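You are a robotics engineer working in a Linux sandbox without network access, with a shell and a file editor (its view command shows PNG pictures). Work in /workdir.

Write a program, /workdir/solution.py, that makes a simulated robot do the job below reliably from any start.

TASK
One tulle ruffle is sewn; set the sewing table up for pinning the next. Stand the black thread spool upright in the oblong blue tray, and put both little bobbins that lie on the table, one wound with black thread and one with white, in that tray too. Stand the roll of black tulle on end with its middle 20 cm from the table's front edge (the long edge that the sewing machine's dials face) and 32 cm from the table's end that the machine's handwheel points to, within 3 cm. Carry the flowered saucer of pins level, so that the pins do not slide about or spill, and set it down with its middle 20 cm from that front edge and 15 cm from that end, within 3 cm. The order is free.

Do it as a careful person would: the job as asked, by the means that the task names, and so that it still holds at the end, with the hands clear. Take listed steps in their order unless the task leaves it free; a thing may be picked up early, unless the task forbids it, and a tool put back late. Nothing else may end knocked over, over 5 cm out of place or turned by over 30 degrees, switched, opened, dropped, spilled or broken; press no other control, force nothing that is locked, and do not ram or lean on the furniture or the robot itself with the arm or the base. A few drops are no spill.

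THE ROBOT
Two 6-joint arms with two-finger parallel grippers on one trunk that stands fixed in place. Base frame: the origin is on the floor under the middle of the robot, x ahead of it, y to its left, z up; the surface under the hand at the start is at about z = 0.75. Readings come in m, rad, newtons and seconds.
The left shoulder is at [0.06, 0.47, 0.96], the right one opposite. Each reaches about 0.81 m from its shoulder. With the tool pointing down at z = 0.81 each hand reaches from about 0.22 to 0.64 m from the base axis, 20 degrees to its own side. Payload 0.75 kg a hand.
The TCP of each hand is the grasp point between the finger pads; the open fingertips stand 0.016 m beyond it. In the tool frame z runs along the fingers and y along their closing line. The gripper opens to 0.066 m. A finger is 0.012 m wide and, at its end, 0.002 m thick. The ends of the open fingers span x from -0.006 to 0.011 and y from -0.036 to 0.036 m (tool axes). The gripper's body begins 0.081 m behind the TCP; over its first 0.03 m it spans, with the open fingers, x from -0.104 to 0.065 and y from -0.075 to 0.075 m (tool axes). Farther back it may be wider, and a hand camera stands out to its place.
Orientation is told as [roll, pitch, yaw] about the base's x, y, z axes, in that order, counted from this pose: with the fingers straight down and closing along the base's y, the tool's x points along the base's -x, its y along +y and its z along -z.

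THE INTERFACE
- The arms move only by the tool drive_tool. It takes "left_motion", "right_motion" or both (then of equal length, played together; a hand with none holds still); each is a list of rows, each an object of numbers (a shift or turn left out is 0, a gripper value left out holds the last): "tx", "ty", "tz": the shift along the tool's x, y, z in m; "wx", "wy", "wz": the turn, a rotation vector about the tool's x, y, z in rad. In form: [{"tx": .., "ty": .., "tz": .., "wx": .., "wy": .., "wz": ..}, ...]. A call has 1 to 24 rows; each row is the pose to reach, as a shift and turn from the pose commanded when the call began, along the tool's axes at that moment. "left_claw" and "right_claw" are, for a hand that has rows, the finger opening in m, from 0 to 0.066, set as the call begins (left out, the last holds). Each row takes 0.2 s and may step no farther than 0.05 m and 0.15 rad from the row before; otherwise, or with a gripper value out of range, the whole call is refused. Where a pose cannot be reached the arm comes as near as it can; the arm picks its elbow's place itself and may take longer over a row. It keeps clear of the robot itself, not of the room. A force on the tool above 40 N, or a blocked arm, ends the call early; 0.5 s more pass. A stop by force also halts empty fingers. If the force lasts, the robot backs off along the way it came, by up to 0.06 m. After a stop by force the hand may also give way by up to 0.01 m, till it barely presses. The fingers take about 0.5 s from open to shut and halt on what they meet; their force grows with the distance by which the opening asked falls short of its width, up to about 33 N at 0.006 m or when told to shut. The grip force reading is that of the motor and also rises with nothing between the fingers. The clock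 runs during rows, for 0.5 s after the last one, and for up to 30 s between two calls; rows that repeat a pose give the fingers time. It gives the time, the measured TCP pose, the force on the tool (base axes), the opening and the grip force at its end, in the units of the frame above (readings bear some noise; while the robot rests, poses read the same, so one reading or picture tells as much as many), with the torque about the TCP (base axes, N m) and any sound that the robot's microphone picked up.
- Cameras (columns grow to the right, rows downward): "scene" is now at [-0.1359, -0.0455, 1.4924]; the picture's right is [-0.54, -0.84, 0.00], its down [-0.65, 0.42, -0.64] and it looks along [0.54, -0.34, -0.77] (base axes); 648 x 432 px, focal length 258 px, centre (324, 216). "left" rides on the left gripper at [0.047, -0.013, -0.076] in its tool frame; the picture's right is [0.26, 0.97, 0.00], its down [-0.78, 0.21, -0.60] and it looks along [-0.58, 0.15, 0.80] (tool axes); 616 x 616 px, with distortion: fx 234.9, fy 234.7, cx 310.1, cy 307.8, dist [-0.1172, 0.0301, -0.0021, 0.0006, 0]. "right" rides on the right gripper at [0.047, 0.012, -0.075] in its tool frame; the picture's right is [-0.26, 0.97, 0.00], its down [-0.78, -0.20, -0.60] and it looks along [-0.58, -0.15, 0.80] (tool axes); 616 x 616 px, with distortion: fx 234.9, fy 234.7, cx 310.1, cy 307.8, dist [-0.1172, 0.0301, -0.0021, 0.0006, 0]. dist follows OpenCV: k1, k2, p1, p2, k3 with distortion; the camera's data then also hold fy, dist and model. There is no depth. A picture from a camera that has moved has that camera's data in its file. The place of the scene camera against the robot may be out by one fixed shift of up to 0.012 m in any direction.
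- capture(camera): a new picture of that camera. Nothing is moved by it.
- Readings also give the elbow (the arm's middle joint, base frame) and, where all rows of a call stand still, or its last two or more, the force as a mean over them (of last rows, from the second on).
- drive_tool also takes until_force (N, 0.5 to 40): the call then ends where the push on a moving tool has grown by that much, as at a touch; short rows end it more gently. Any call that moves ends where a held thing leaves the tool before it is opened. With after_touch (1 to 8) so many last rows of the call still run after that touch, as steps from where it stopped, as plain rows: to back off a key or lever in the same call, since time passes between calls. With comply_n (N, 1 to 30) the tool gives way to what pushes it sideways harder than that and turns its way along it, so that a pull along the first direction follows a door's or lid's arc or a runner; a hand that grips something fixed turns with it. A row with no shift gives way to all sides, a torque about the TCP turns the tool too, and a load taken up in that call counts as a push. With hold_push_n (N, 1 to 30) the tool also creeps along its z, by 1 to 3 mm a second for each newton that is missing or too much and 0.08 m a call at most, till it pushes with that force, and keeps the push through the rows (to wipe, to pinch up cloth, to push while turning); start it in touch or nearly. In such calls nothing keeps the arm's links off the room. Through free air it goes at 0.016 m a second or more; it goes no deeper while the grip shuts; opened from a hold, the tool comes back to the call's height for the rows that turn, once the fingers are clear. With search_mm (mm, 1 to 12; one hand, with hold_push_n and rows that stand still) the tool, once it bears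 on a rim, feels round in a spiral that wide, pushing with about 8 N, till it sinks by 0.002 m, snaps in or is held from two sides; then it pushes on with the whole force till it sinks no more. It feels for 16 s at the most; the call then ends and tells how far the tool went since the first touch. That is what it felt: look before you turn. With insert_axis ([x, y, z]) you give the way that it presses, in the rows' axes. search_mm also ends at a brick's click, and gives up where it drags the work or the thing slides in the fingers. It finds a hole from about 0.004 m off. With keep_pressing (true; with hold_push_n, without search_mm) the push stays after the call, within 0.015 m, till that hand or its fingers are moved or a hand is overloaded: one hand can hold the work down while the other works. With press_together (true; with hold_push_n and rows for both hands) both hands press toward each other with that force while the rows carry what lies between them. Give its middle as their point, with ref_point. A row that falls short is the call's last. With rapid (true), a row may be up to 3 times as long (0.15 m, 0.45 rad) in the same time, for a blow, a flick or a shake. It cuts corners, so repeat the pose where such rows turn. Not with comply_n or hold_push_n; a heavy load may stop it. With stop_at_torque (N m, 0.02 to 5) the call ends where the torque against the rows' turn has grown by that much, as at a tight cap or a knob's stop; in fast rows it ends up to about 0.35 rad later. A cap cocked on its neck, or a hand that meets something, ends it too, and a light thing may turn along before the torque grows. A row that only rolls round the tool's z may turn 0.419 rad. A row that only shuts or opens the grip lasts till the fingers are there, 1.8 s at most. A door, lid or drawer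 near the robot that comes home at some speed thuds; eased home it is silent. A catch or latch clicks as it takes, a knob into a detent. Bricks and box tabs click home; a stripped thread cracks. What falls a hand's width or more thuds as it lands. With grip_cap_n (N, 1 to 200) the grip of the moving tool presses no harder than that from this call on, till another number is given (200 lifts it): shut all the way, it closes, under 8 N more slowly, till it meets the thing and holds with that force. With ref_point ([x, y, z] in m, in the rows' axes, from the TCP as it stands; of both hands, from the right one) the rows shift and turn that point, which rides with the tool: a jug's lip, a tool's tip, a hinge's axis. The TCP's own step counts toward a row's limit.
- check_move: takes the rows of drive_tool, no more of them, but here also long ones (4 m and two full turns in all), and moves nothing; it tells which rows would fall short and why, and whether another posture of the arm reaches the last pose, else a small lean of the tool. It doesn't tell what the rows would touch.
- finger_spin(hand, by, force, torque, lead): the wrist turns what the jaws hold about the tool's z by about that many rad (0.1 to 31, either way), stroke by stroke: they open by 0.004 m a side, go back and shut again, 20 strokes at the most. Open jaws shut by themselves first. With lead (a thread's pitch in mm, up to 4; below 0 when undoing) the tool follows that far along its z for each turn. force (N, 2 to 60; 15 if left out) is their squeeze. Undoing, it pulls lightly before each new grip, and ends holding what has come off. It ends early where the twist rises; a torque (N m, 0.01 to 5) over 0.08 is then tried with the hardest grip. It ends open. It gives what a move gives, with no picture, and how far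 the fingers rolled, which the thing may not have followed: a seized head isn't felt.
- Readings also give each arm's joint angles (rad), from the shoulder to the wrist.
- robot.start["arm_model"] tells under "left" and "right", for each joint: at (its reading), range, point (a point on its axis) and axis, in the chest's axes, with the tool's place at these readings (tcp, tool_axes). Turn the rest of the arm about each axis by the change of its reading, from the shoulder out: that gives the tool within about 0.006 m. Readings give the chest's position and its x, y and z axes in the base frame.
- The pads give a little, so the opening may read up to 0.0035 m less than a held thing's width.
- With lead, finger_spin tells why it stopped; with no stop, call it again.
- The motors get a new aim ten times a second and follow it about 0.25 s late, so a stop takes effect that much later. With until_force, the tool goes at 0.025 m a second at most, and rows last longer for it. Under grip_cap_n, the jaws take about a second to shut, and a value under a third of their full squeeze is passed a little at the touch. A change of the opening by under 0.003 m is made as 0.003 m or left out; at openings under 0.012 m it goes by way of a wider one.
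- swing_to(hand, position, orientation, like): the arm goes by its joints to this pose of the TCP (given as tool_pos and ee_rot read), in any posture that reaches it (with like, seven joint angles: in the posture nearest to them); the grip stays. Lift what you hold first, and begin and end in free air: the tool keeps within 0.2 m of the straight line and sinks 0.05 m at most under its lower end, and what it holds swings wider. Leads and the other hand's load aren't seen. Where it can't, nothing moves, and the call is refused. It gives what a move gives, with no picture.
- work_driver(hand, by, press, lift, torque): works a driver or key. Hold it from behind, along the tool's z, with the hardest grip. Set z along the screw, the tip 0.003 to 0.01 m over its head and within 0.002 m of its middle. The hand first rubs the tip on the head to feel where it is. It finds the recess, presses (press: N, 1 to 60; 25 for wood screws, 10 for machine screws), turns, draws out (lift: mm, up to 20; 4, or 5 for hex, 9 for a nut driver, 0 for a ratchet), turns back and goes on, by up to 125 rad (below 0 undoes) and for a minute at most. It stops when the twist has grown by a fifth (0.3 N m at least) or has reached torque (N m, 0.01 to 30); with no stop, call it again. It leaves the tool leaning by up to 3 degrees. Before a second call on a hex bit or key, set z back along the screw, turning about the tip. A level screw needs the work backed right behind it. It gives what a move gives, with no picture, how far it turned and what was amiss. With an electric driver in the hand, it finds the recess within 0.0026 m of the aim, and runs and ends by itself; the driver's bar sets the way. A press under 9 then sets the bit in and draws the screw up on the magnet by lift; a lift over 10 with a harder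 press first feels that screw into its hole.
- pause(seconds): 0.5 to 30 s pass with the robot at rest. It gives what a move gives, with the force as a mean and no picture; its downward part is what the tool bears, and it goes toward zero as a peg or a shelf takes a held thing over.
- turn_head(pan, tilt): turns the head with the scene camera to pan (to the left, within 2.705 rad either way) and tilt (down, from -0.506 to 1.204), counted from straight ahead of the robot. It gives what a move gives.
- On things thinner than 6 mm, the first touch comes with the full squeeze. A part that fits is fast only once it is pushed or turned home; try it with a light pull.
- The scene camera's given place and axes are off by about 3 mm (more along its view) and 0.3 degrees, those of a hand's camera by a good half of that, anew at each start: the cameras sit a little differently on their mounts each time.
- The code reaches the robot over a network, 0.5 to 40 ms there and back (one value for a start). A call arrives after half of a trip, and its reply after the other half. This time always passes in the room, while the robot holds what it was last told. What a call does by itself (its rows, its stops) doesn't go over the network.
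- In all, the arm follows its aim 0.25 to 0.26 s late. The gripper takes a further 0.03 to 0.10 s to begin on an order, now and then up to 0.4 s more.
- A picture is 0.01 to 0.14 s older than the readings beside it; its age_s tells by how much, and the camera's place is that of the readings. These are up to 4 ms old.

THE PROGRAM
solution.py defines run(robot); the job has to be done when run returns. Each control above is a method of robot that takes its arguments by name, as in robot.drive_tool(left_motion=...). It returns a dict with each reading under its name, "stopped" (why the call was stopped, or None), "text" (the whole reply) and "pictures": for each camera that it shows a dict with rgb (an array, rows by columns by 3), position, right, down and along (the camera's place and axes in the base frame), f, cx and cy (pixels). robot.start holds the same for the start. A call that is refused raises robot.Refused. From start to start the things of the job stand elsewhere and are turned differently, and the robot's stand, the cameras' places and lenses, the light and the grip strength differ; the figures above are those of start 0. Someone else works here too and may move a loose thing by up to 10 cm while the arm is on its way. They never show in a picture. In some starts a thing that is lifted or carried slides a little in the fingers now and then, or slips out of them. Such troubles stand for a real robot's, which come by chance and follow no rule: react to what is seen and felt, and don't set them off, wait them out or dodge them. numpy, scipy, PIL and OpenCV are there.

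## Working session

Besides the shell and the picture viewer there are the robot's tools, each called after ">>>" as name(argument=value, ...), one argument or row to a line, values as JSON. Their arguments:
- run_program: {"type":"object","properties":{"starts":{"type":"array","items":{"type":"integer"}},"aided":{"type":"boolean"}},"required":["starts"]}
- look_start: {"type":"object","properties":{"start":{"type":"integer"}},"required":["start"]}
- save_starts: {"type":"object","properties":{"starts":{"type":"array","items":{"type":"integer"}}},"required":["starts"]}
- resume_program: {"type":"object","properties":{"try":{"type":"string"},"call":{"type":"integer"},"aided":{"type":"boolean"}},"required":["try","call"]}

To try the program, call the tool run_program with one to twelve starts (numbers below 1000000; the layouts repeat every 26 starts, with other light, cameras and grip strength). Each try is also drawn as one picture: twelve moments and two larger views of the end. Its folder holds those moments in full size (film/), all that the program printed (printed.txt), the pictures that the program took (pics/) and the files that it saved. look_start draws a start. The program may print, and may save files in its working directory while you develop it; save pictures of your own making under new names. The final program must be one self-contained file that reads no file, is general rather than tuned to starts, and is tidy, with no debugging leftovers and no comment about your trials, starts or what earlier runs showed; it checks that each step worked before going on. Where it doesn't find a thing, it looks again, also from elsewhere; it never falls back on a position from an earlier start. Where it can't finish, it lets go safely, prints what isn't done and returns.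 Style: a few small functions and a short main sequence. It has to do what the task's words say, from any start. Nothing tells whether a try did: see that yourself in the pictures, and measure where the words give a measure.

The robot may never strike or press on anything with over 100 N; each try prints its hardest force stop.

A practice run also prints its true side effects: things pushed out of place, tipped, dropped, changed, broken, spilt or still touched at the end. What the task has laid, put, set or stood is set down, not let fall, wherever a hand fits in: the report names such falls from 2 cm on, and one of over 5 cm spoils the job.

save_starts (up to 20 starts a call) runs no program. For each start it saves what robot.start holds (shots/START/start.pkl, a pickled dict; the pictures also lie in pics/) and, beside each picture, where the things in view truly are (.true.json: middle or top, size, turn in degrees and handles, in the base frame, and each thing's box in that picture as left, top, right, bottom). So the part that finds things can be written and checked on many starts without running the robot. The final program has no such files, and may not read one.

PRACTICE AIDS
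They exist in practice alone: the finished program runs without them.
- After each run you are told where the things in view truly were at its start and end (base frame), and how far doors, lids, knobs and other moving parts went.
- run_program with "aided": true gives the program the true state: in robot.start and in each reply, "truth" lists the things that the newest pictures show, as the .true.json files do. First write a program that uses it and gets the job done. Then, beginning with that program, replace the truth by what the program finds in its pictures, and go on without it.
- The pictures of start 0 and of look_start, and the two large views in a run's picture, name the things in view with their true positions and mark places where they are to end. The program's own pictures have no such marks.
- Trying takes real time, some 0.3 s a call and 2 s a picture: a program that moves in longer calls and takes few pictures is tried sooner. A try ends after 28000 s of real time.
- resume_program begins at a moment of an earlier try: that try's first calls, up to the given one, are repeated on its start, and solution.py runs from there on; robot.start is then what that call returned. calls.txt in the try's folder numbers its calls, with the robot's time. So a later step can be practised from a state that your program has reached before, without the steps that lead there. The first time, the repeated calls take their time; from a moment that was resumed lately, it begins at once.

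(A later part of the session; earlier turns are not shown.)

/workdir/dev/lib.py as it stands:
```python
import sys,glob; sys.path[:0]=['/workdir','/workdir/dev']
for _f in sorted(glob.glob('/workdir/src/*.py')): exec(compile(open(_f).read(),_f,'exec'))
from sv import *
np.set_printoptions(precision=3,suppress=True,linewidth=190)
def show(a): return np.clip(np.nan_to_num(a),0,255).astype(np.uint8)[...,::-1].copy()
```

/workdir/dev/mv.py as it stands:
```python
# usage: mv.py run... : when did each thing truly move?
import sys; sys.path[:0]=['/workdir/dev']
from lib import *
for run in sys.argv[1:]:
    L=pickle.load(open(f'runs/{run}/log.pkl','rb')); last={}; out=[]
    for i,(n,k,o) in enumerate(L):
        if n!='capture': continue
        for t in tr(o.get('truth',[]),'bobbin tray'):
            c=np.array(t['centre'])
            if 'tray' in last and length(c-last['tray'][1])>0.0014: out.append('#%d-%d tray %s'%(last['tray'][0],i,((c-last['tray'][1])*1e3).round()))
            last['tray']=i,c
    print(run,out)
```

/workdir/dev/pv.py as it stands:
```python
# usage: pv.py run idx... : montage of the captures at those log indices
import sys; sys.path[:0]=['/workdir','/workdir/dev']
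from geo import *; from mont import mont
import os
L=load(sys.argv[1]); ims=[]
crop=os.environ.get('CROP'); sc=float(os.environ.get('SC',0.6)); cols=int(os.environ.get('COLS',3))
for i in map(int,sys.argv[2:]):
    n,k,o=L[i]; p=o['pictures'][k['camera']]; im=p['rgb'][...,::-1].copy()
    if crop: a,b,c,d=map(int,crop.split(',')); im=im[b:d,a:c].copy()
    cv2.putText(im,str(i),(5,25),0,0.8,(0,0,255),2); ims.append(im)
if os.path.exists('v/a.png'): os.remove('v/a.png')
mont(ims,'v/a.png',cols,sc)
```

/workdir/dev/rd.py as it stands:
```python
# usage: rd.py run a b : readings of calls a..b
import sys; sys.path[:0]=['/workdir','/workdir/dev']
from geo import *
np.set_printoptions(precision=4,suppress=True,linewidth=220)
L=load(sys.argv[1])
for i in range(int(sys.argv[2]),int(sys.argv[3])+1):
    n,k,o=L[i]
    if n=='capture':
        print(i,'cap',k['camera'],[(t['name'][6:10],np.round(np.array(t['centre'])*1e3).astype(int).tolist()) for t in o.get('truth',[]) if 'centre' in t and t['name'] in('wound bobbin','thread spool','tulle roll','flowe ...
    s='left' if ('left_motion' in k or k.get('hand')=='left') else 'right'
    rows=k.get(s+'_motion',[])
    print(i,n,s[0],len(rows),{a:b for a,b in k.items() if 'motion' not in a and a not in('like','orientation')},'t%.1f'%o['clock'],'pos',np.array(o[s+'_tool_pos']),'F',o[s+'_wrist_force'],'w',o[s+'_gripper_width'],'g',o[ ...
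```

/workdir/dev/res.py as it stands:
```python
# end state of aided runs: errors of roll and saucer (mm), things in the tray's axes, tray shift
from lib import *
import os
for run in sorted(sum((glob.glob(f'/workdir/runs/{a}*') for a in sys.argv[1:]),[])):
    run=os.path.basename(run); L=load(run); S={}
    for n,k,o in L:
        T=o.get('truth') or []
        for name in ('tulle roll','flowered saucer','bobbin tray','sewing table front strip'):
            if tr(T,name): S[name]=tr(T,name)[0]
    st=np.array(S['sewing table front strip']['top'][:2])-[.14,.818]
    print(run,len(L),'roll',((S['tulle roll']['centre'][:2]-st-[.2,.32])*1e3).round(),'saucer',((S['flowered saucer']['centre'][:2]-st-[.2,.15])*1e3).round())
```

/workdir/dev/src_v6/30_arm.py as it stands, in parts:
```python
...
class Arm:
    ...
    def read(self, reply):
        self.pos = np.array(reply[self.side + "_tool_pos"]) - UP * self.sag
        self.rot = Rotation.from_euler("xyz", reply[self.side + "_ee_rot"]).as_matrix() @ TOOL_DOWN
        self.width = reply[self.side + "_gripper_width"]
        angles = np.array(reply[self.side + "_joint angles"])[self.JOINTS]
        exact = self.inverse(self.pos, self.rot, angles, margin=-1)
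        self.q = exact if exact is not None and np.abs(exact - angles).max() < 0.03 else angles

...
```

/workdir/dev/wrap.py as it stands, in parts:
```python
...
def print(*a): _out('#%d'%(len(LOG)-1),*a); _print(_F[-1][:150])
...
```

```bash
cd /workdir; (cd dev; python3 res.py 035); python3 dev/mv.py 035_start1* 2>&1 | tail -20; for s in 174 169; do echo == $s; cut -c1-200 runs/035_start$s/trace.txt | grep -v follow_saucer | grep -v watch_saucer | head -62; done
```

```text
035_start155 210 roll [-4.  0.] saucer [-4.  4.]
035_start158 207 roll [ 4. -3.] saucer [4. 2.]
035_start169 248 roll [ 3. -3.] saucer [ 9. -4.]
035_start170 192 roll [0. 2.] saucer [3. 3.]
035_start171 226 roll [-15.  -3.] saucer [-7. -2.]
035_start172 179 roll [-3.  1.] saucer [-4. -2.]
035_start173 194 roll [-1.  5.] saucer [-3. -7.]
035_start174 198 roll [-4. -0.] saucer [10. -3.]
035_start175 268 roll [12.  5.] saucer [9. 1.]
035_start176 179 roll [4. 1.] saucer [4. 4.]
035_start177 193 roll [1. 1.] saucer [-5. -5.]
035_start178 221 roll [-2. -4.] saucer [ 2. -4.]
Traceback (most recent call last):
  File "/workdir/dev/mv.py", line 5, in <module>
    L=pickle.load(open(f'runs/{run}/log.pkl','rb')); last={}; out=[]
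                  ~~~~^^^^^^^^^^^^^^^^^^^^^^^^^^^^
FileNotFoundError: [Errno 2] No such file or directory: 'runs/035_start1*/log.pkl'
== 174
#3-4 survey roll [ 478 -270  910]e[ 2 -6  0] saucer [ 671 -312  778]e[ 4 -6  0] tray [321 127 750]
#3-8 find_corner [ 128 -478  750] 0.0 e[ 8 -8  0]
#10 look l tcp[310 220 951] tray [315 123 750]e[-2 -6  0] | sY[314 291 806]e[ 4 -7  1] | in 
#12 look l tcp[299  61 949] tray [320 118 750]e[  3 -11   0] | b[240  85 761]e[ 3 -7 -1] b[229 -25 764]e[-2 -5  2] sY[319 281 805]e[  9 -17   0] sK[241 148 801]e[ 5 -6 -3] | in 
#15 look r tcp[ 300 -165  949] tray None | b[234 -23 761]e[ 3 -3 -1] | in 
#18 look l tcp[342 113 878] tray [317 125 750]e[ 0 -4  0] | b[237  91 759]e[ 0 -1 -3] sY[318 292 800]e[ 8 -6 -5] | in 
#19-18 plan_transfer bobbin left h-41 l-16 c1.6 tot4.9 end[311  96 766]
#22 look l tcp[257  74 833] tray [318 119 750]e[  1 -10   0] | sK[236 150 800]e[ 0 -4 -4] | in 
#25 look l tcp[280  55 866] tray [317 118 750]e[  0 -11   0] | b[237  86 759]e[ 0 -6 -3] sK[238 149 800]e[ 2 -5 -4] | in 
#25 Setback: the bobbin is not where it was
#27 look l tcp[337 112 880] tray [318 124 750]e[ 1 -5  0] | b[238  90 760]e[ 1 -2 -2] sY[318 291 801]e[ 8 -7 -4] | in 
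#28-27 plan_transfer bobbin left h-5 l-8 c2.1 tot4.9 end[312  95 766]
#31 look l tcp[252  88 834] tray [315 122 750]e[-2 -7  0] | b[225 -24 762]e[-6 -4  0] b[235  87 761]e[-2 -5 -1] sK[236 149 801]e[ 0 -5 -3] | in 
#33 look l tcp[245  87 790] tray [315 122 750]e[-2 -7  0] | b[234  88 761]e[-3 -4 -1] b[224 -24 763]e[-7 -4  1] | in 
#35 look l tcp[241  87 769] tray [316 122 750]e[-1 -7  0] | b[234  88 762]e[-3 -4  0] | in 
#28-36 pick_up w0.0196 top[5 0 8] tcp[240  86 769] sag-2
#37 Setback: the left arm did not get there (stopped in row 6 (left hand): the held thing left the tool; the commanded pose is now the measured one)
#43 look l tcp[336 114 882] tray [318 124 750]e[ 1 -5  0] | b[241  89 762]e[ 0 -2  0] sY[317 291 803]e[ 7 -7 -1] | in 
#44-43 plan_transfer bobbin left h-29 l-8 c1.2 tot3.8 end[313  94 766]
#47 look l tcp[254  82 832] tray [319 120 750]e[ 2 -9  0] | b[239  85 763]e[-2 -6  1] b[224 -36 747]e[ -7 -16 -15] sK[237 150 803]e[ 1 -4 -2] | in 
#49 look l tcp[248  80 792] tray [317 122 750]e[ 0 -7  0] | b[239  87 761]e[-2 -4 -1] sK[236 151 802]e[ 0 -3 -3] | in 
#51 look l tcp[244  82 770] tray [319 123 750]e[ 2 -6  0] | b[238  87 762]e[-3 -4  0] | in 
#44-52 pick_up w0.0198 top[6 0 8] tcp[242  81 769] sag-3
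#54-53 put_stance h-101 c2.6 pos[325 145 773]
#58 look l tcp[325 145 798] tray [314 125 750]e[-3 -4  0] | sK[234 155 804]e[-2  1 -1] | in 
#59-58 measure_load w0.0198 top[6 0 8] e[-2 -4  0]T2
#60-63 lower off[ 2 -2  0]
#65-64 measure_load w0.0198 top[6 0 8] e[-2 -4  0]
#70 look l tcp[334 119 882] tray [324 121 750]e[ 2 -6  0] | sY[317 291 803]e[ 7 -7 -1] | in b[-4 31 18]
#71-70 plan_transfer bobbin left h12 l-8 c3.5 tot6.5 end[319  92 766]
#71-70 plan_transfer bobbin right h9 l-16 c1.0 tot2.4 end[260 -40 762]
#71-70 plan_transfer bobbin left h27 l-8 c2.2 tot5.4 end[319  92 766]
#74 look l tcp[241 -32 831] tray None | b[229 -27 764]e[-2 -7  2] | in 
#76 look l tcp[240 -27 795] tray None | b[228 -26 761]e[-3 -6 -1] | in 
#78 look l tcp[234 -25 769] tray None | b[227 -25 762]e[-4 -5  0] | in 
#71-79 pick_up w0.0186 top[5 0 8] tcp[233 -25 769] sag-2
#81-80 put_stance h-101 c2.9 pos[318  86 773]
#85 look l tcp[318  86 798] tray [322 121 750]e[ 0 -6  0] |  | in b[-3 32 14]
#86-85 measure_load w0.0186 top[5 0 7] e[-1 -4  0]
#87-91 lower off[ 2 -2  0]
#93-92 measure_load w0.0185 top[5 0 8] e[-2 -5  0]
#98 look l tcp[342 114 882] tray [331 119 750]e[ 1 -6  0] | sY[318 292 803]e[ 8 -6 -1] | in b[-5 30 16] b[ -1 -31  18]
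#99-98 plan_transfer spool left h-1 l0 c0.1 tot1.9 end[340 118 809]
#101 look l tcp[238 154 879] tray [331 112 750]e[  1 -13   0] | sK[234 148 807]e[-2 -6  2] | in b[-8 32 19]
#103 look l tcp[240 148 834] tray [328 112 750]e[ -2 -13   0] | sK[233 149 804]e[-3 -5 -1] | in b[-6 33 16]
#105 look l tcp[238 149 790] tray [330 114 750]e[  0 -11   0] | sK[232 150 805]e[-4 -4  1] | in b[-9 31 18]
#99-106 pick_up w0.0264 top[  5   0 -16] tcp[237 148 789] sag-2
#108-107 put_stance h-17 c1.5 pos[344 111 793]
#111 look l tcp[343 110 817] tray [329 120 750]e[-1 -5  0] |  | in b[-4 31 15] b[ -1 -31  16]
#112-111 measure_load w0.0264 top[  4   1 -16] e[-2 -3  0]T1
#113-117 lower off[ 1 -2  0]
#119-118 measure_load w0.0263 top[  5   0 -17] e[-3 -4  1]
#124 look l tcp[348 114 880] tray [331 119 750]e[ 1 -6  0] |  | in b[-5 30 16] b[ -1 -31  18] s[10 -2 60]
#125-127 survey roll [ 478 -270  910]e[ 2 -6  0] saucer [ 670 -312  778]e[ 3 -6  0] tray [331 119 750]
#128-127 plan_transfer roll right h26 l0 c0.0 tot0.0 end[ 328 -158  910]
#131-130 find_roll [ 477 -264  906]e[ 1  0 -4] 0.94
#133-132 find_roll [ 477 -264  910]e[1 0 0] 0.69
#128-134 pick_up w0.0263 top[  1  30 -13] tcp[ 491 -290  897] sag-4
#136-135 put_stance h38 c0.0 pos[ 346 -174  897]
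#138-137 follow_core [ 328 -152  930]e[ 5 -1  0]T4 0.56
#138-137 measure_load w0.0252 top[  2  28 -14] e[ 5 -1  0]T4
#138-141 lower off[ 3 -1  1]
== 169
#3-4 survey roll [ 528 -212  910]e[-3  0  0] saucer [ 711 -278  778]e[ 1 -1  0] tray [357  78 750]
#3-8 find_corner [ 170 -422  750] 0.0 e[ 0 -2  0]
#10 look l tcp[311 219 950] tray None | b[374 -85 754]e[-5  6 -8] sK[365 199 812]e[6 3 8] | in 
#12 look l tcp[301  61 950] tray [375  78 750]e[16  3  0] | b[254  47 761]e[11  7 -1] b[ 400 -107  727]e[ 21 -16 -35] | in 
#15 look r tcp[ 300 -164  950] tray None | b[254  35 762]e[11 -5  0] | in 
#19 look l tcp[393  71 879] tray [364  82 750]e[5 7 0] | b[378 -84 757]e[-1  7 -5] sK[368 197 812]e[9 1 8] | in 
#20-19 plan_transfer bobbin right h51 l24 c1.9 tot8.7 end[370  52 766]
#20-19 plan_transfer bobbin right h51 l0 c0.0 tot0.3 end[300 -40 762]
#20-19 plan_transfer bobbin left h-41 l8 c1.9 tot4.3 end[370  52 766]
#26 look r tcp[381 -80 835] tray None | b[381 -90 764]e[2 1 2] b[249  40 757]e[ 6  0 -5] | in 
#28 look r tcp[386 -85 791] tray None | b[380 -90 760]e[ 1  1 -2] | in 
#30 look r tcp[384 -87 769] tray None | b[379 -90 761]e[ 0  1 -1] | in 
#20-31 pick_up w0.0189 top[4 0 5] tcp[383 -88 767] sag-1
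#33-32 put_stance h49 c0.0 pos[302 -37 767]
#35-34 measure_load w0.0189 top[2 0 6] e[ 1  1 -2]T3
#35-39 lower off[ 1  1 -1]
#47 look l tcp[383  76 879] tray [365  80 750]e[6 5 0] | b[302 -32 755]e[ 1  9 -7] sK[368 197 813]e[9 1 8] | in 
#48-47 plan_transfer bobbin left h-40 l8 c1.6 tot3.9 end[371  51 766]
#51 look l tcp[298 -28 835] tray None | b[250  41 764]e[7 1 2] b[302 -42 765]e[ 1 -1  3] | in 
#53 look l tcp[302 -43 792] tray None |  | in 
#56 look l tcp[320 -57 866] tray None |  | in 
#56 Setback: the bobbin is not where it was
#58 look l tcp[384  74 880] tray [365  81 750]e[6 6 0] | sK[368 197 810]e[9 1 6] | in 
#59-58 plan_transfer bobbin left h6 l-8 c0.4 tot3.0 end[359 111 766]
#62 look l tcp[264  42 835] tray [369  72 750]e[10 -3  0] | b[211   3 756]e[ 1  5 -6] | in 
#65 look l tcp[294  46 865] tray [368  76 750]e[9 1 0] | b[249  45 757]e[ 6  5 -5] b[214   6 755]e[ 4  8 -7] | in 
#65 Setback: the bobbin is not where it was
#67 look l tcp[387  70 881] tray [365  81 750]e[6 6 0] | sK[369 197 810]e[10  1  6] | in 
#68-67 plan_transfer bobbin left h42 l-8 c1.7 tot4.8 end[359 111 766]
#71 look l tcp[260  56 834] tray [367  70 750]e[ 8 -5  0] | b[209   2 756]e[-1  4 -6] | in 
#74 look l tcp[282  76 865] tray [365  74 750]e[ 6 -1  0] | b[246  45 761]e[ 3  5 -1] b[211   5 755]e[ 1  7 -7] sK[365 187 814]e[ 6 -9  9] | in 
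#74 Setback: the bobbin is not where it was
#76 look l tcp[384  69 880] tray [365  82 750]e[6 7 0] | sK[369 196 811]e[10  0  6] | in 
#77-76 plan_transfer bobbin left h6 l-8 c2.5 tot5.1 end[359 111 766]
#80 look l tcp[261  46 836] tray None | b[246  42 759]e[ 3  2 -3] b[211   3 756]e[ 1  5 -6] | in 
#82 look l tcp[257  44 791] tray None | b[243  41 762]e[0 1 0] b[208   1 759]e[-2  3 -3] | in 
#84 look l tcp[253  42 788] tray None | b[243  40 762]e[0 0 0] b[207   1 759]e[-3  3 -3] | in 
#86 look l tcp[249  41 770] tray None | b[242  39 762]e[-1 -1  0] b[206   0 759]e[-4  2 -3] | in 
#77-87 pick_up w0.0189 top[5 0 7] tcp[247  41 768] sag0
#89-88 put_stance h-76 c2.9 pos[360 105 772]
#93 look l tcp[360 105 797] tray [361  73 750]e[ 2 -2  0] |  | in 
#94-93 measure_load w0.0186 top[5 1 8] e[ 3 -2  2]T5
#95-98 lower off[0 0 1]
#100-99 measure_load w0.0186 top[5 0 6] e[ 2 -2  2]T2
#105 look l tcp[381  65 882] tray [366  83 750]e[7 7 0] | sK[369 196 813]e[10  0  8] | in b[ 0 25 19]
#106-105 plan_transfer bobbin left h-1 l-16 c2.1 tot7.8 end[371  59 766]
#106-105 plan_transfer bobbin right h1 l-16 c2.1 tot3.5 end[300   0 762]
#106-105 plan_transfer bobbin left h-27 l8 c0.3 tot2.8 end[372  53 766]
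#109 look l tcp[232  -1 832] tray None |  | in 
#112 look l tcp[263  -2 866] tray None | b[216   3 760]e[ 6  5 -2] | in 
#112 Setback: the bobbin is not where it was
#114 look l tcp[385  76 880] tray [365  82 750]e[6 6 0] | sK[368 197 813]e[9 1 8] | in b[ 0 26 19]
#115-114 plan_transfer bobbin left h-168 l16 c5.1 tot8.8 end[371  53 766]
#115-114 plan_transfer bobbin right h-12 l-16 c3.4 tot4.7 end[300   0 762]
#115-114 plan_transfer bobbin left h-39 l8 c0.3 tot2.7 end[371  53 766]
#119 look l tcp[232   7 835] tray None | b[215   0 759]e[ 5  2 -3] | in 
#121 look l tcp[220   1 794] tray None | b[212  -1 762]e[2 1 0] | in 
#123 look l tcp[211  -2 771] tray None | b[210  -2 762]e[0 0 0] | in 
#115-124 pick_up w0.0198 top[2 0 7] tcp[210  -2 769] sag-2
#126-125 put_stance h-52 c4.4 pos[374  53 773]
#130 look l tcp[374  53 798] tray [358  75 750]e[-1 -1  0] |  | in b[ 0 27 20]
#131-130 measure_load w0.0195 top[1 0 8] e[-3 -5  3]T5
```

```bash
cd /workdir; CROP=130,60,490,420 SC=1.0 COLS=4 python3 dev/pv.py 035_start169 51 53 56 62 71 80 109 112; cp v/a.png v/b.png; CROP=130,60,490,420 SC=1.0 COLS=4 python3 dev/pv.py 035_start174 22 31 35 43; python3 dev/rd.py 035_start174 34 43; python3 dev/rd.py 035_start169 50 57 | grep cap
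```

```text
34 drive_tool l 5 {} t63.0 pos [0.2411 0.0867 0.7674] F [3.2, -3.4, 5.0] w 0.038 g 0.1 
35 cap left [(' spo', [236, 154, 777]), ('bobb', [237, 92, 756]), ('bobb', [231, -20, 756]), ('roll', [476, -264, 830]), ('ed s', [667, -306, 764]), (' spo', [310, 298, 777])]
36 drive_tool l 6 {'grip_cap_n': 7, 'left_claw': 0.0} t66.4 pos [0.2401 0.0857 0.7666] F [-0.7, 0.8, 5.4] w 0.0196 g 5.6 
37 drive_tool l 6 {} t69.0 pos [0.2445 0.0862 0.7846] F [0.0, -0.7, 0.5] w 0.0 g 25.5 stopped in row 6 (left hand): the held thing left the tool; the commanded pose is now the measured one
38 drive_tool l 4 {'left_claw': 0.029} t70.6 pos [0.2445 0.0863 0.7846] F [0.4, 0.3, 0.1] w 0.029 g 0.0 
39 drive_tool l 12 {} t73.5 pos [0.2522 0.0868 0.8398] F [-2.7, 1.6, -8.2] w 0.029 g 0.0 
40 drive_tool l 3 {} t74.7 pos [0.2521 0.087  0.8588] F [-1.9, 0.6, -9.1] w 0.029 g 0.0 
41 drive_tool l 6 {} t76.4 pos [0.3346 0.115  0.8779] F [-1.7, 0.4, -6.9] w 0.029 g 0.1 
42 drive_tool l 2 {'left_claw': 0.066} t77.5 pos [0.3359 0.1141 0.8793] F [0.8, -0.7, -5.7] w 0.066 g 0.1 
43 cap left [(' spo', [236, 154, 777]), ('bobb', [241, 91, 756]), ('bobb', [231, -20, 756]), ('roll', [476, -264, 830]), ('ed s', [667, -306, 764]), (' spo', [310, 298, 777])]
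51 cap left [(' spo', [359, 196, 777]), ('bobb', [301, -41, 756]), ('bobb', [243, 40, 756]), ('roll', [531, -212, 830]), ('ed s', [710, -277, 764]), (' spo', [360, 348, 777])]
53 cap left [(' spo', [359, 196, 777]), ('bobb', [210, -2, 756]), ('bobb', [243, 40, 756]), ('roll', [531, -212, 830]), ('ed s', [710, -277, 764]), (' spo', [360, 348, 777])]
56 cap left [(' spo', [359, 196, 777]), ('bobb', [210, -2, 756]), ('bobb', [243, 40, 756]), ('roll', [531, -212, 830]), ('ed s', [710, -277, 764]), (' spo', [360, 348, 777])]
```

View /workdir/v/b.png

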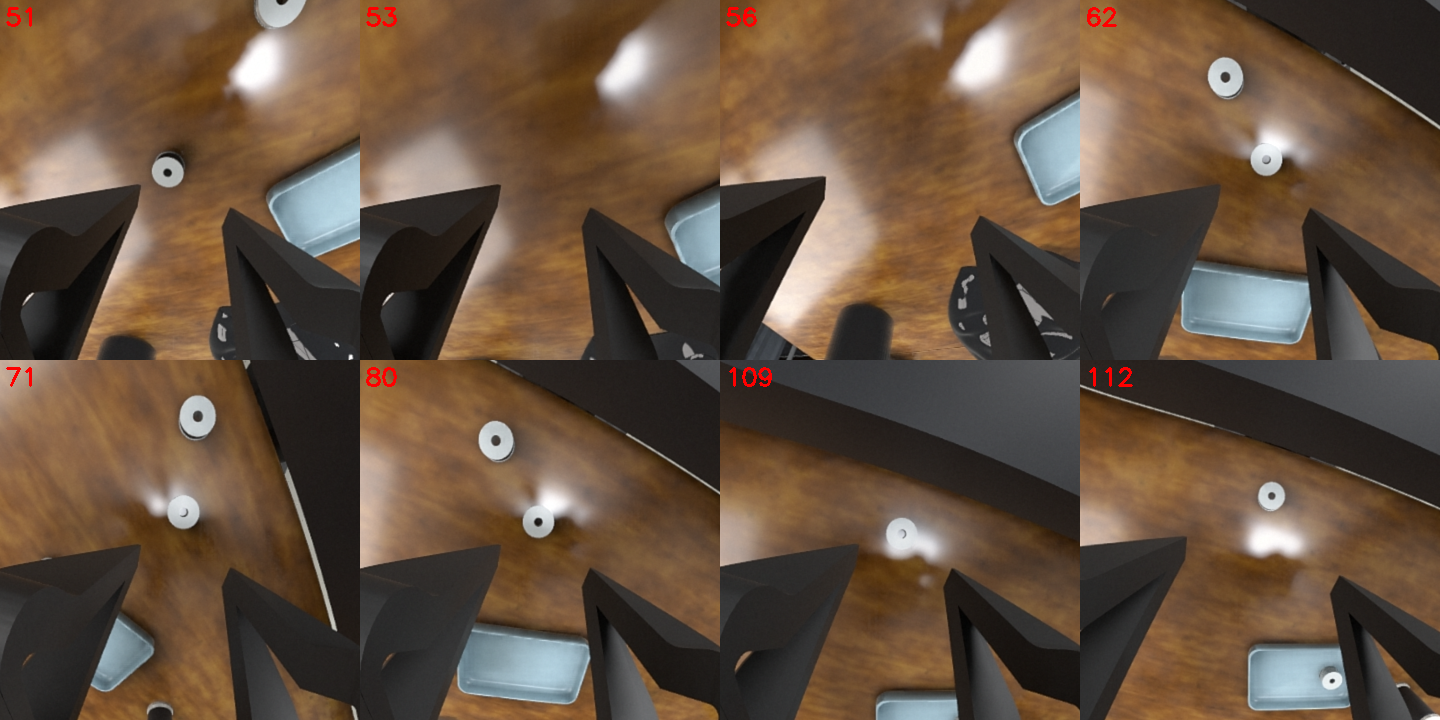

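View /workdir/v/a.png

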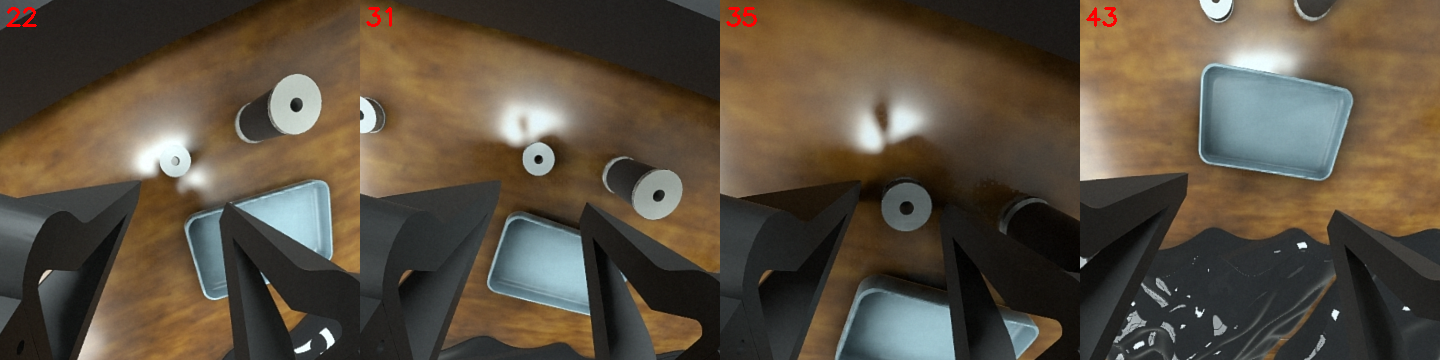

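```bash
cd /workdir; python3 - <<'EOF'
import glob,re
for f in sorted(glob.glob('runs/03[2-5]_start*/trace.txt')):
    L=open(f).read().split('\n')
    for i,l in enumerate(L):
        if 'Setback' in l and 'not where' in l:
            j=i-1
            while j>0 and 'plan_transfer' not in L[j] and 'saucer_headings' not in L[j]: j-=1
            looks=[x for x in L[j:i] if ' look ' in x or 'find_roll' in x]
            # which plan
            pl=[x for x in L[max(0,j-2):j+1] if 'plan_transfer' in x]
            pl=pl[1] if len(pl)==3 else pl[-1] if pl else ''
            print(f[5:17],l[:40],'| n',len(looks),'|',' '.join(pl.split()[2:6]),'|',[re.sub(r'tray.*?\|','',x.split('tcp')[-1]).split('| in')[0][:75] for x in looks[-2:]])
EOF
```

```text
032_start136 #34 Setback: the bobbin is not where it  | n 7 | bobbin right h39 l-8 | ['[245 -87 768]   ', '[239 -67 865]  b[249 -92 769]e[2 1 7] ']
032_start136 #99 Setback: the bobbin is not where it  | n 3 | bobbin right h61 l0 | ['[297 -39 792]  b[337   0 763]e[-1 -1  1] ', '[307 -52 867]  b[339   2 764]e[1 1 2] ']
032_start140 #25 Setback: the bobbin is not where it  | n 2 | bobbin right h28 l-8 | ['[262 -59 837]  b[ 380 -119  765]e[-5 -4  3] b[ 226 -150  771]e[-3 -1  9] ', '[243 -82 868]  b[ 378 -121  764]e[-7 -6  2] b[ 224 -150  772]e[-5 -1 10] ']
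032_start142 #58 Setback: the bobbin is not where it  | n 3 | bobbin right h49 l8 | ['[432 -51 791]   ', '[447 -34 866]  b[391  -1 762]e[-1 -4  0] ']
032_start145 #61 Setback: the bobbin is not where it  | n 3 | bobbin right h46 l0 | ['[ 388 -138  787]  b[ 428 -207  763]e[ 3 -5  1] ', '[ 404 -123  866]  b[ 429 -214  766]e[  4 -12   4] ']
032_start147 #54 Setback: the bobbin is not where it  | n 3 | bobbin left h44 l-8 | ['[317 -18 796]  b[354 -83 763]e[4 2 1] ', '[341   7 862]  b[357 -83 764]e[7 2 2] ']
033_start136 #29 Setback: the bobbin is not where it  | n 3 | bobbin right h39 l-8 | ['[248 -89 791]  b[ 262 -158  760]e[ 0  4 -2] ', '[241 -67 867]   ']
033_start150 #27 Setback: the bobbin is not where it  | n 3 | bobbin left h-37 l8 | ['[329 -14 796]  b[371 -14 763]e[1 7 1] b[349  32 764]e[0 7 2] ', '[348 -27 865]  b[367 -13 766]e[-3  8  4] b[346  32 767]e[-3  7  5] ']
033_start150 #40 Setback: the bobbin is not where it  | n 4 | bobbin left h-82 l8 | ['[372 -19 773]  b[351  30 765]e[2 5 3] ', '[375 -40 863]  b[369 -15 766]e[-1  6  4] ']
033_start155 #30 Setback: the bobbin is not where it  | n 3 | bobbin right h14 l-16 | ['[ 240 -153  794]  b[200 -78 765]e[5 0 3] ', '[ 275 -153  862]  b[198 -76 768]e[3 2 6] b[210  -4 769]e[7 1 7] ']
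033_start155 #69 Setback: the bobbin is not where it  | n 2 | bobbin right h1 l-16 | ['[232  -2 835]  sK[221  81 815]e[-5 -1 11] ', '[261  -2 865]  b[195  -9 780]e[-8 -4 18] sK[220  79 818]e[-6 -3 14] ']
033_start155 #129 Setback: the bobbin is not where it | n 2 | bobbin left h-22 l8 | ['[439  75 836]   ', '[466  63 868]   ']
033_start155 #171 Setback: the spool is not where it  | n 4 | spool left h3 l-16 | ['[228  80 802]  sY[226  82 816]e[ 0  0 11] ', '[278  84 906]  sY[218  76 821]e[-8 -6 17] ']
033_start155 #212 Setback: the spool is not where it  | n 4 | spool left h3 l-16 | ['[228  80 802]  sY[226  82 816]e[ 0  0 11] ', '[278  83 906]  sY[218  76 821]e[-8 -6 16] ']
033_start163 #54 Setback: the bobbin is not where it  | n 2 | bobbin right h20 l-16 | ['[251 -44 831]  b[230 -21 763]e[3 7 1] ', '[279 -33 864]  b[229 -19 765]e[2 9 3] ']
033_start163 #65 Setback: the bobbin is not where it  | n 3 | bobbin right h-15 l-16 | ['[239 -21 791]  b[230 -79 757]e[ 3  7 -5] ', '[275 -28 866]  b[227 -75 763]e[ 0 11  1] ']
034_start103 #58 Setback: the bobbin is not where it  | n 2 | bobbin right h1 l-16 | ['[234  -1 836]  sK[220  82 815]e[-6  0 10] ', '[263   0 866]  b[194  -8 780]e[-9 -3 18] sK[219  80 817]e[-7 -2 13] ']
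034_start103 #67 Setback: the bobbin is not where it  | n 2 | bobbin right h2 l-16 | ['[233  -7 832]  sK[222  81 816]e[-4 -1 11] ', '[263  -8 864]  b[196  -8 782]e[-7 -3 20] sK[220  80 818]e[-6 -2 14] ']
034_start145 #60 Setback: the bobbin is not where it  | n 2 | bobbin left h18 l-8 | ['[348  97 835]  sK[286 180 806]e[-1  0  1] ', '[377 106 864]  sK[286 180 806]e[-1  0  1] ']
034_start155 #30 Setback: the bobbin is not where it  | n 3 | bobbin right h14 l-16 | ['[ 244 -149  791]  b[ 290 -132  760]e[ 2 -3 -2] ', '[ 284 -139  862]  b[209  -3 764]e[6 2 2] b[ 288 -129  764]e[0 0 2] ']
034_start155 #73 Setback: the bobbin is not where it  | n 2 | bobbin right h0 l-16 | ['[235  -4 834]  sK[221  81 815]e[-5 -1 11] ', '[265  -3 864]  b[196  -9 781]e[-7 -4 19] sK[220  79 818]e[-6 -3 14] ']
034_start155 #82 Setback: the bobbin is not where it  | n 2 | bobbin right h2 l-24 | ['[233 -10 832]  sK[223  80 816]e[-3 -2 12] ', '[264 -11 864]  b[197  -9 782]e[-6 -4 20] sK[222  78 819]e[-4 -4 15] ']
034_start158 #220 Setback: the roll is not where it w | n 2 | roll right h-8 l8 | ['#218-217 find_roll None', '#221-220 find_roll None']
034_start158 #228 Setback: the roll is not where it w | n 2 | roll right h28 l8 | ['#226-225 find_roll None', '#229-228 find_roll None']
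034_start161 #27 Setback: the bobbin is not where it  | n 3 | bobbin left h-15 l0 | ['[268  56 792]  b[355  55 764]e[0 3 2] ', '[296  48 864]  b[281  15 763]e[4 1 1] b[356  54 765]e[1 2 3] ']
034_start166 #27 Setback: the bobbin is not where it  | n 3 | bobbin right h17 l-8 | ['[260 -69 793]   ', '[250 -82 867]  b[193 -60 764]e[-3 -2  2] b[ 380 -121  758]e[-5 -6 -4] ']
035_start155 #56 Setback: the bobbin is not where it  | n 2 | bobbin right h1 l-16 | ['[232  -2 833]  sK[221  81 815]e[-5 -1 10] ', '[261  -2 865]  b[195  -9 781]e[-8 -4 19] sK[220  79 818]e[-6 -3 14] ']
035_start155 #65 Setback: the bobbin is not where it  | n 2 | bobbin right h2 l-24 | ['[232 -11 834]  sK[222  80 816]e[-4 -2 12] ', '[262 -11 863]  b[197  -9 782]e[-6 -4 20] sK[222  78 819]e[-4 -4 15] ']
035_start158 #55 Setback: the bobbin is not where it  | n 3 | bobbin right h-4 l-8 | ['[255 -18 792]  b[245  35 759]e[ 0  3 -3] ', '[288 -22 862]  b[245  34 766]e[0 2 4] sK[302  93 805]e[-2 -1  1] ']
035_start169 #56 Setback: the bobbin is not where it  | n 3 | bobbin left h-40 l8 | ['[302 -43 792]   ', '[320 -57 866]   ']
035_start169 #65 Setback: the bobbin is not where it  | n 2 | bobbin left h6 l-8 | ['[264  42 835]  b[211   3 756]e[ 1  5 -6] ', '[294  46 865]  b[249  45 757]e[ 6  5 -5] b[214   6 755]e[ 4  8 -7] ']
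035_start169 #74 Setback: the bobbin is not where it  | n 2 | bobbin left h42 l-8 | ['[260  56 834]  b[209   2 756]e[-1  4 -6] ', '[282  76 865]  b[246  45 761]e[ 3  5 -1] b[211   5 755]e[ 1  7 -7] sK[365 1']
035_start169 #112 Setback: the bobbin is not where it | n 2 | bobbin right h1 l-16 | ['[232  -1 832]   ', '[263  -2 866]  b[216   3 760]e[ 6  5 -2] ']
035_start171 #28 Setback: the bobbin is not where it  | n 3 | bobbin right h44 l0 | ['[ 385 -142  792]   ', '[ 397 -130  867]  b[399 -62 758]e[  4 -12  -4] ']
035_start174 #25 Setback: the bobbin is not where it  | n 2 | bobbin left h-41 l-16 | ['[257  74 833]  sK[236 150 800]e[ 0 -4 -4] ', '[280  55 866]  b[237  86 759]e[ 0 -6 -3] sK[238 149 800]e[ 2 -5 -4] ']
035_start175 #31 Setback: the bobbin is not where it  | n 3 | bobbin right h113 l16 | ['[ 262 -194  792]   ', '[ 254 -180  865]  b[380 -93 764]e[  0 -12   2] ']
035_start178 #27 Setback: the bobbin is not where it  | n 3 | bobbin left h-4 l-8 | ['[256  99 791]  b[203  23 765]e[-2 -4  3] ', '[290  98 864]  b[198  21 769]e[-7 -6  7] ']
```

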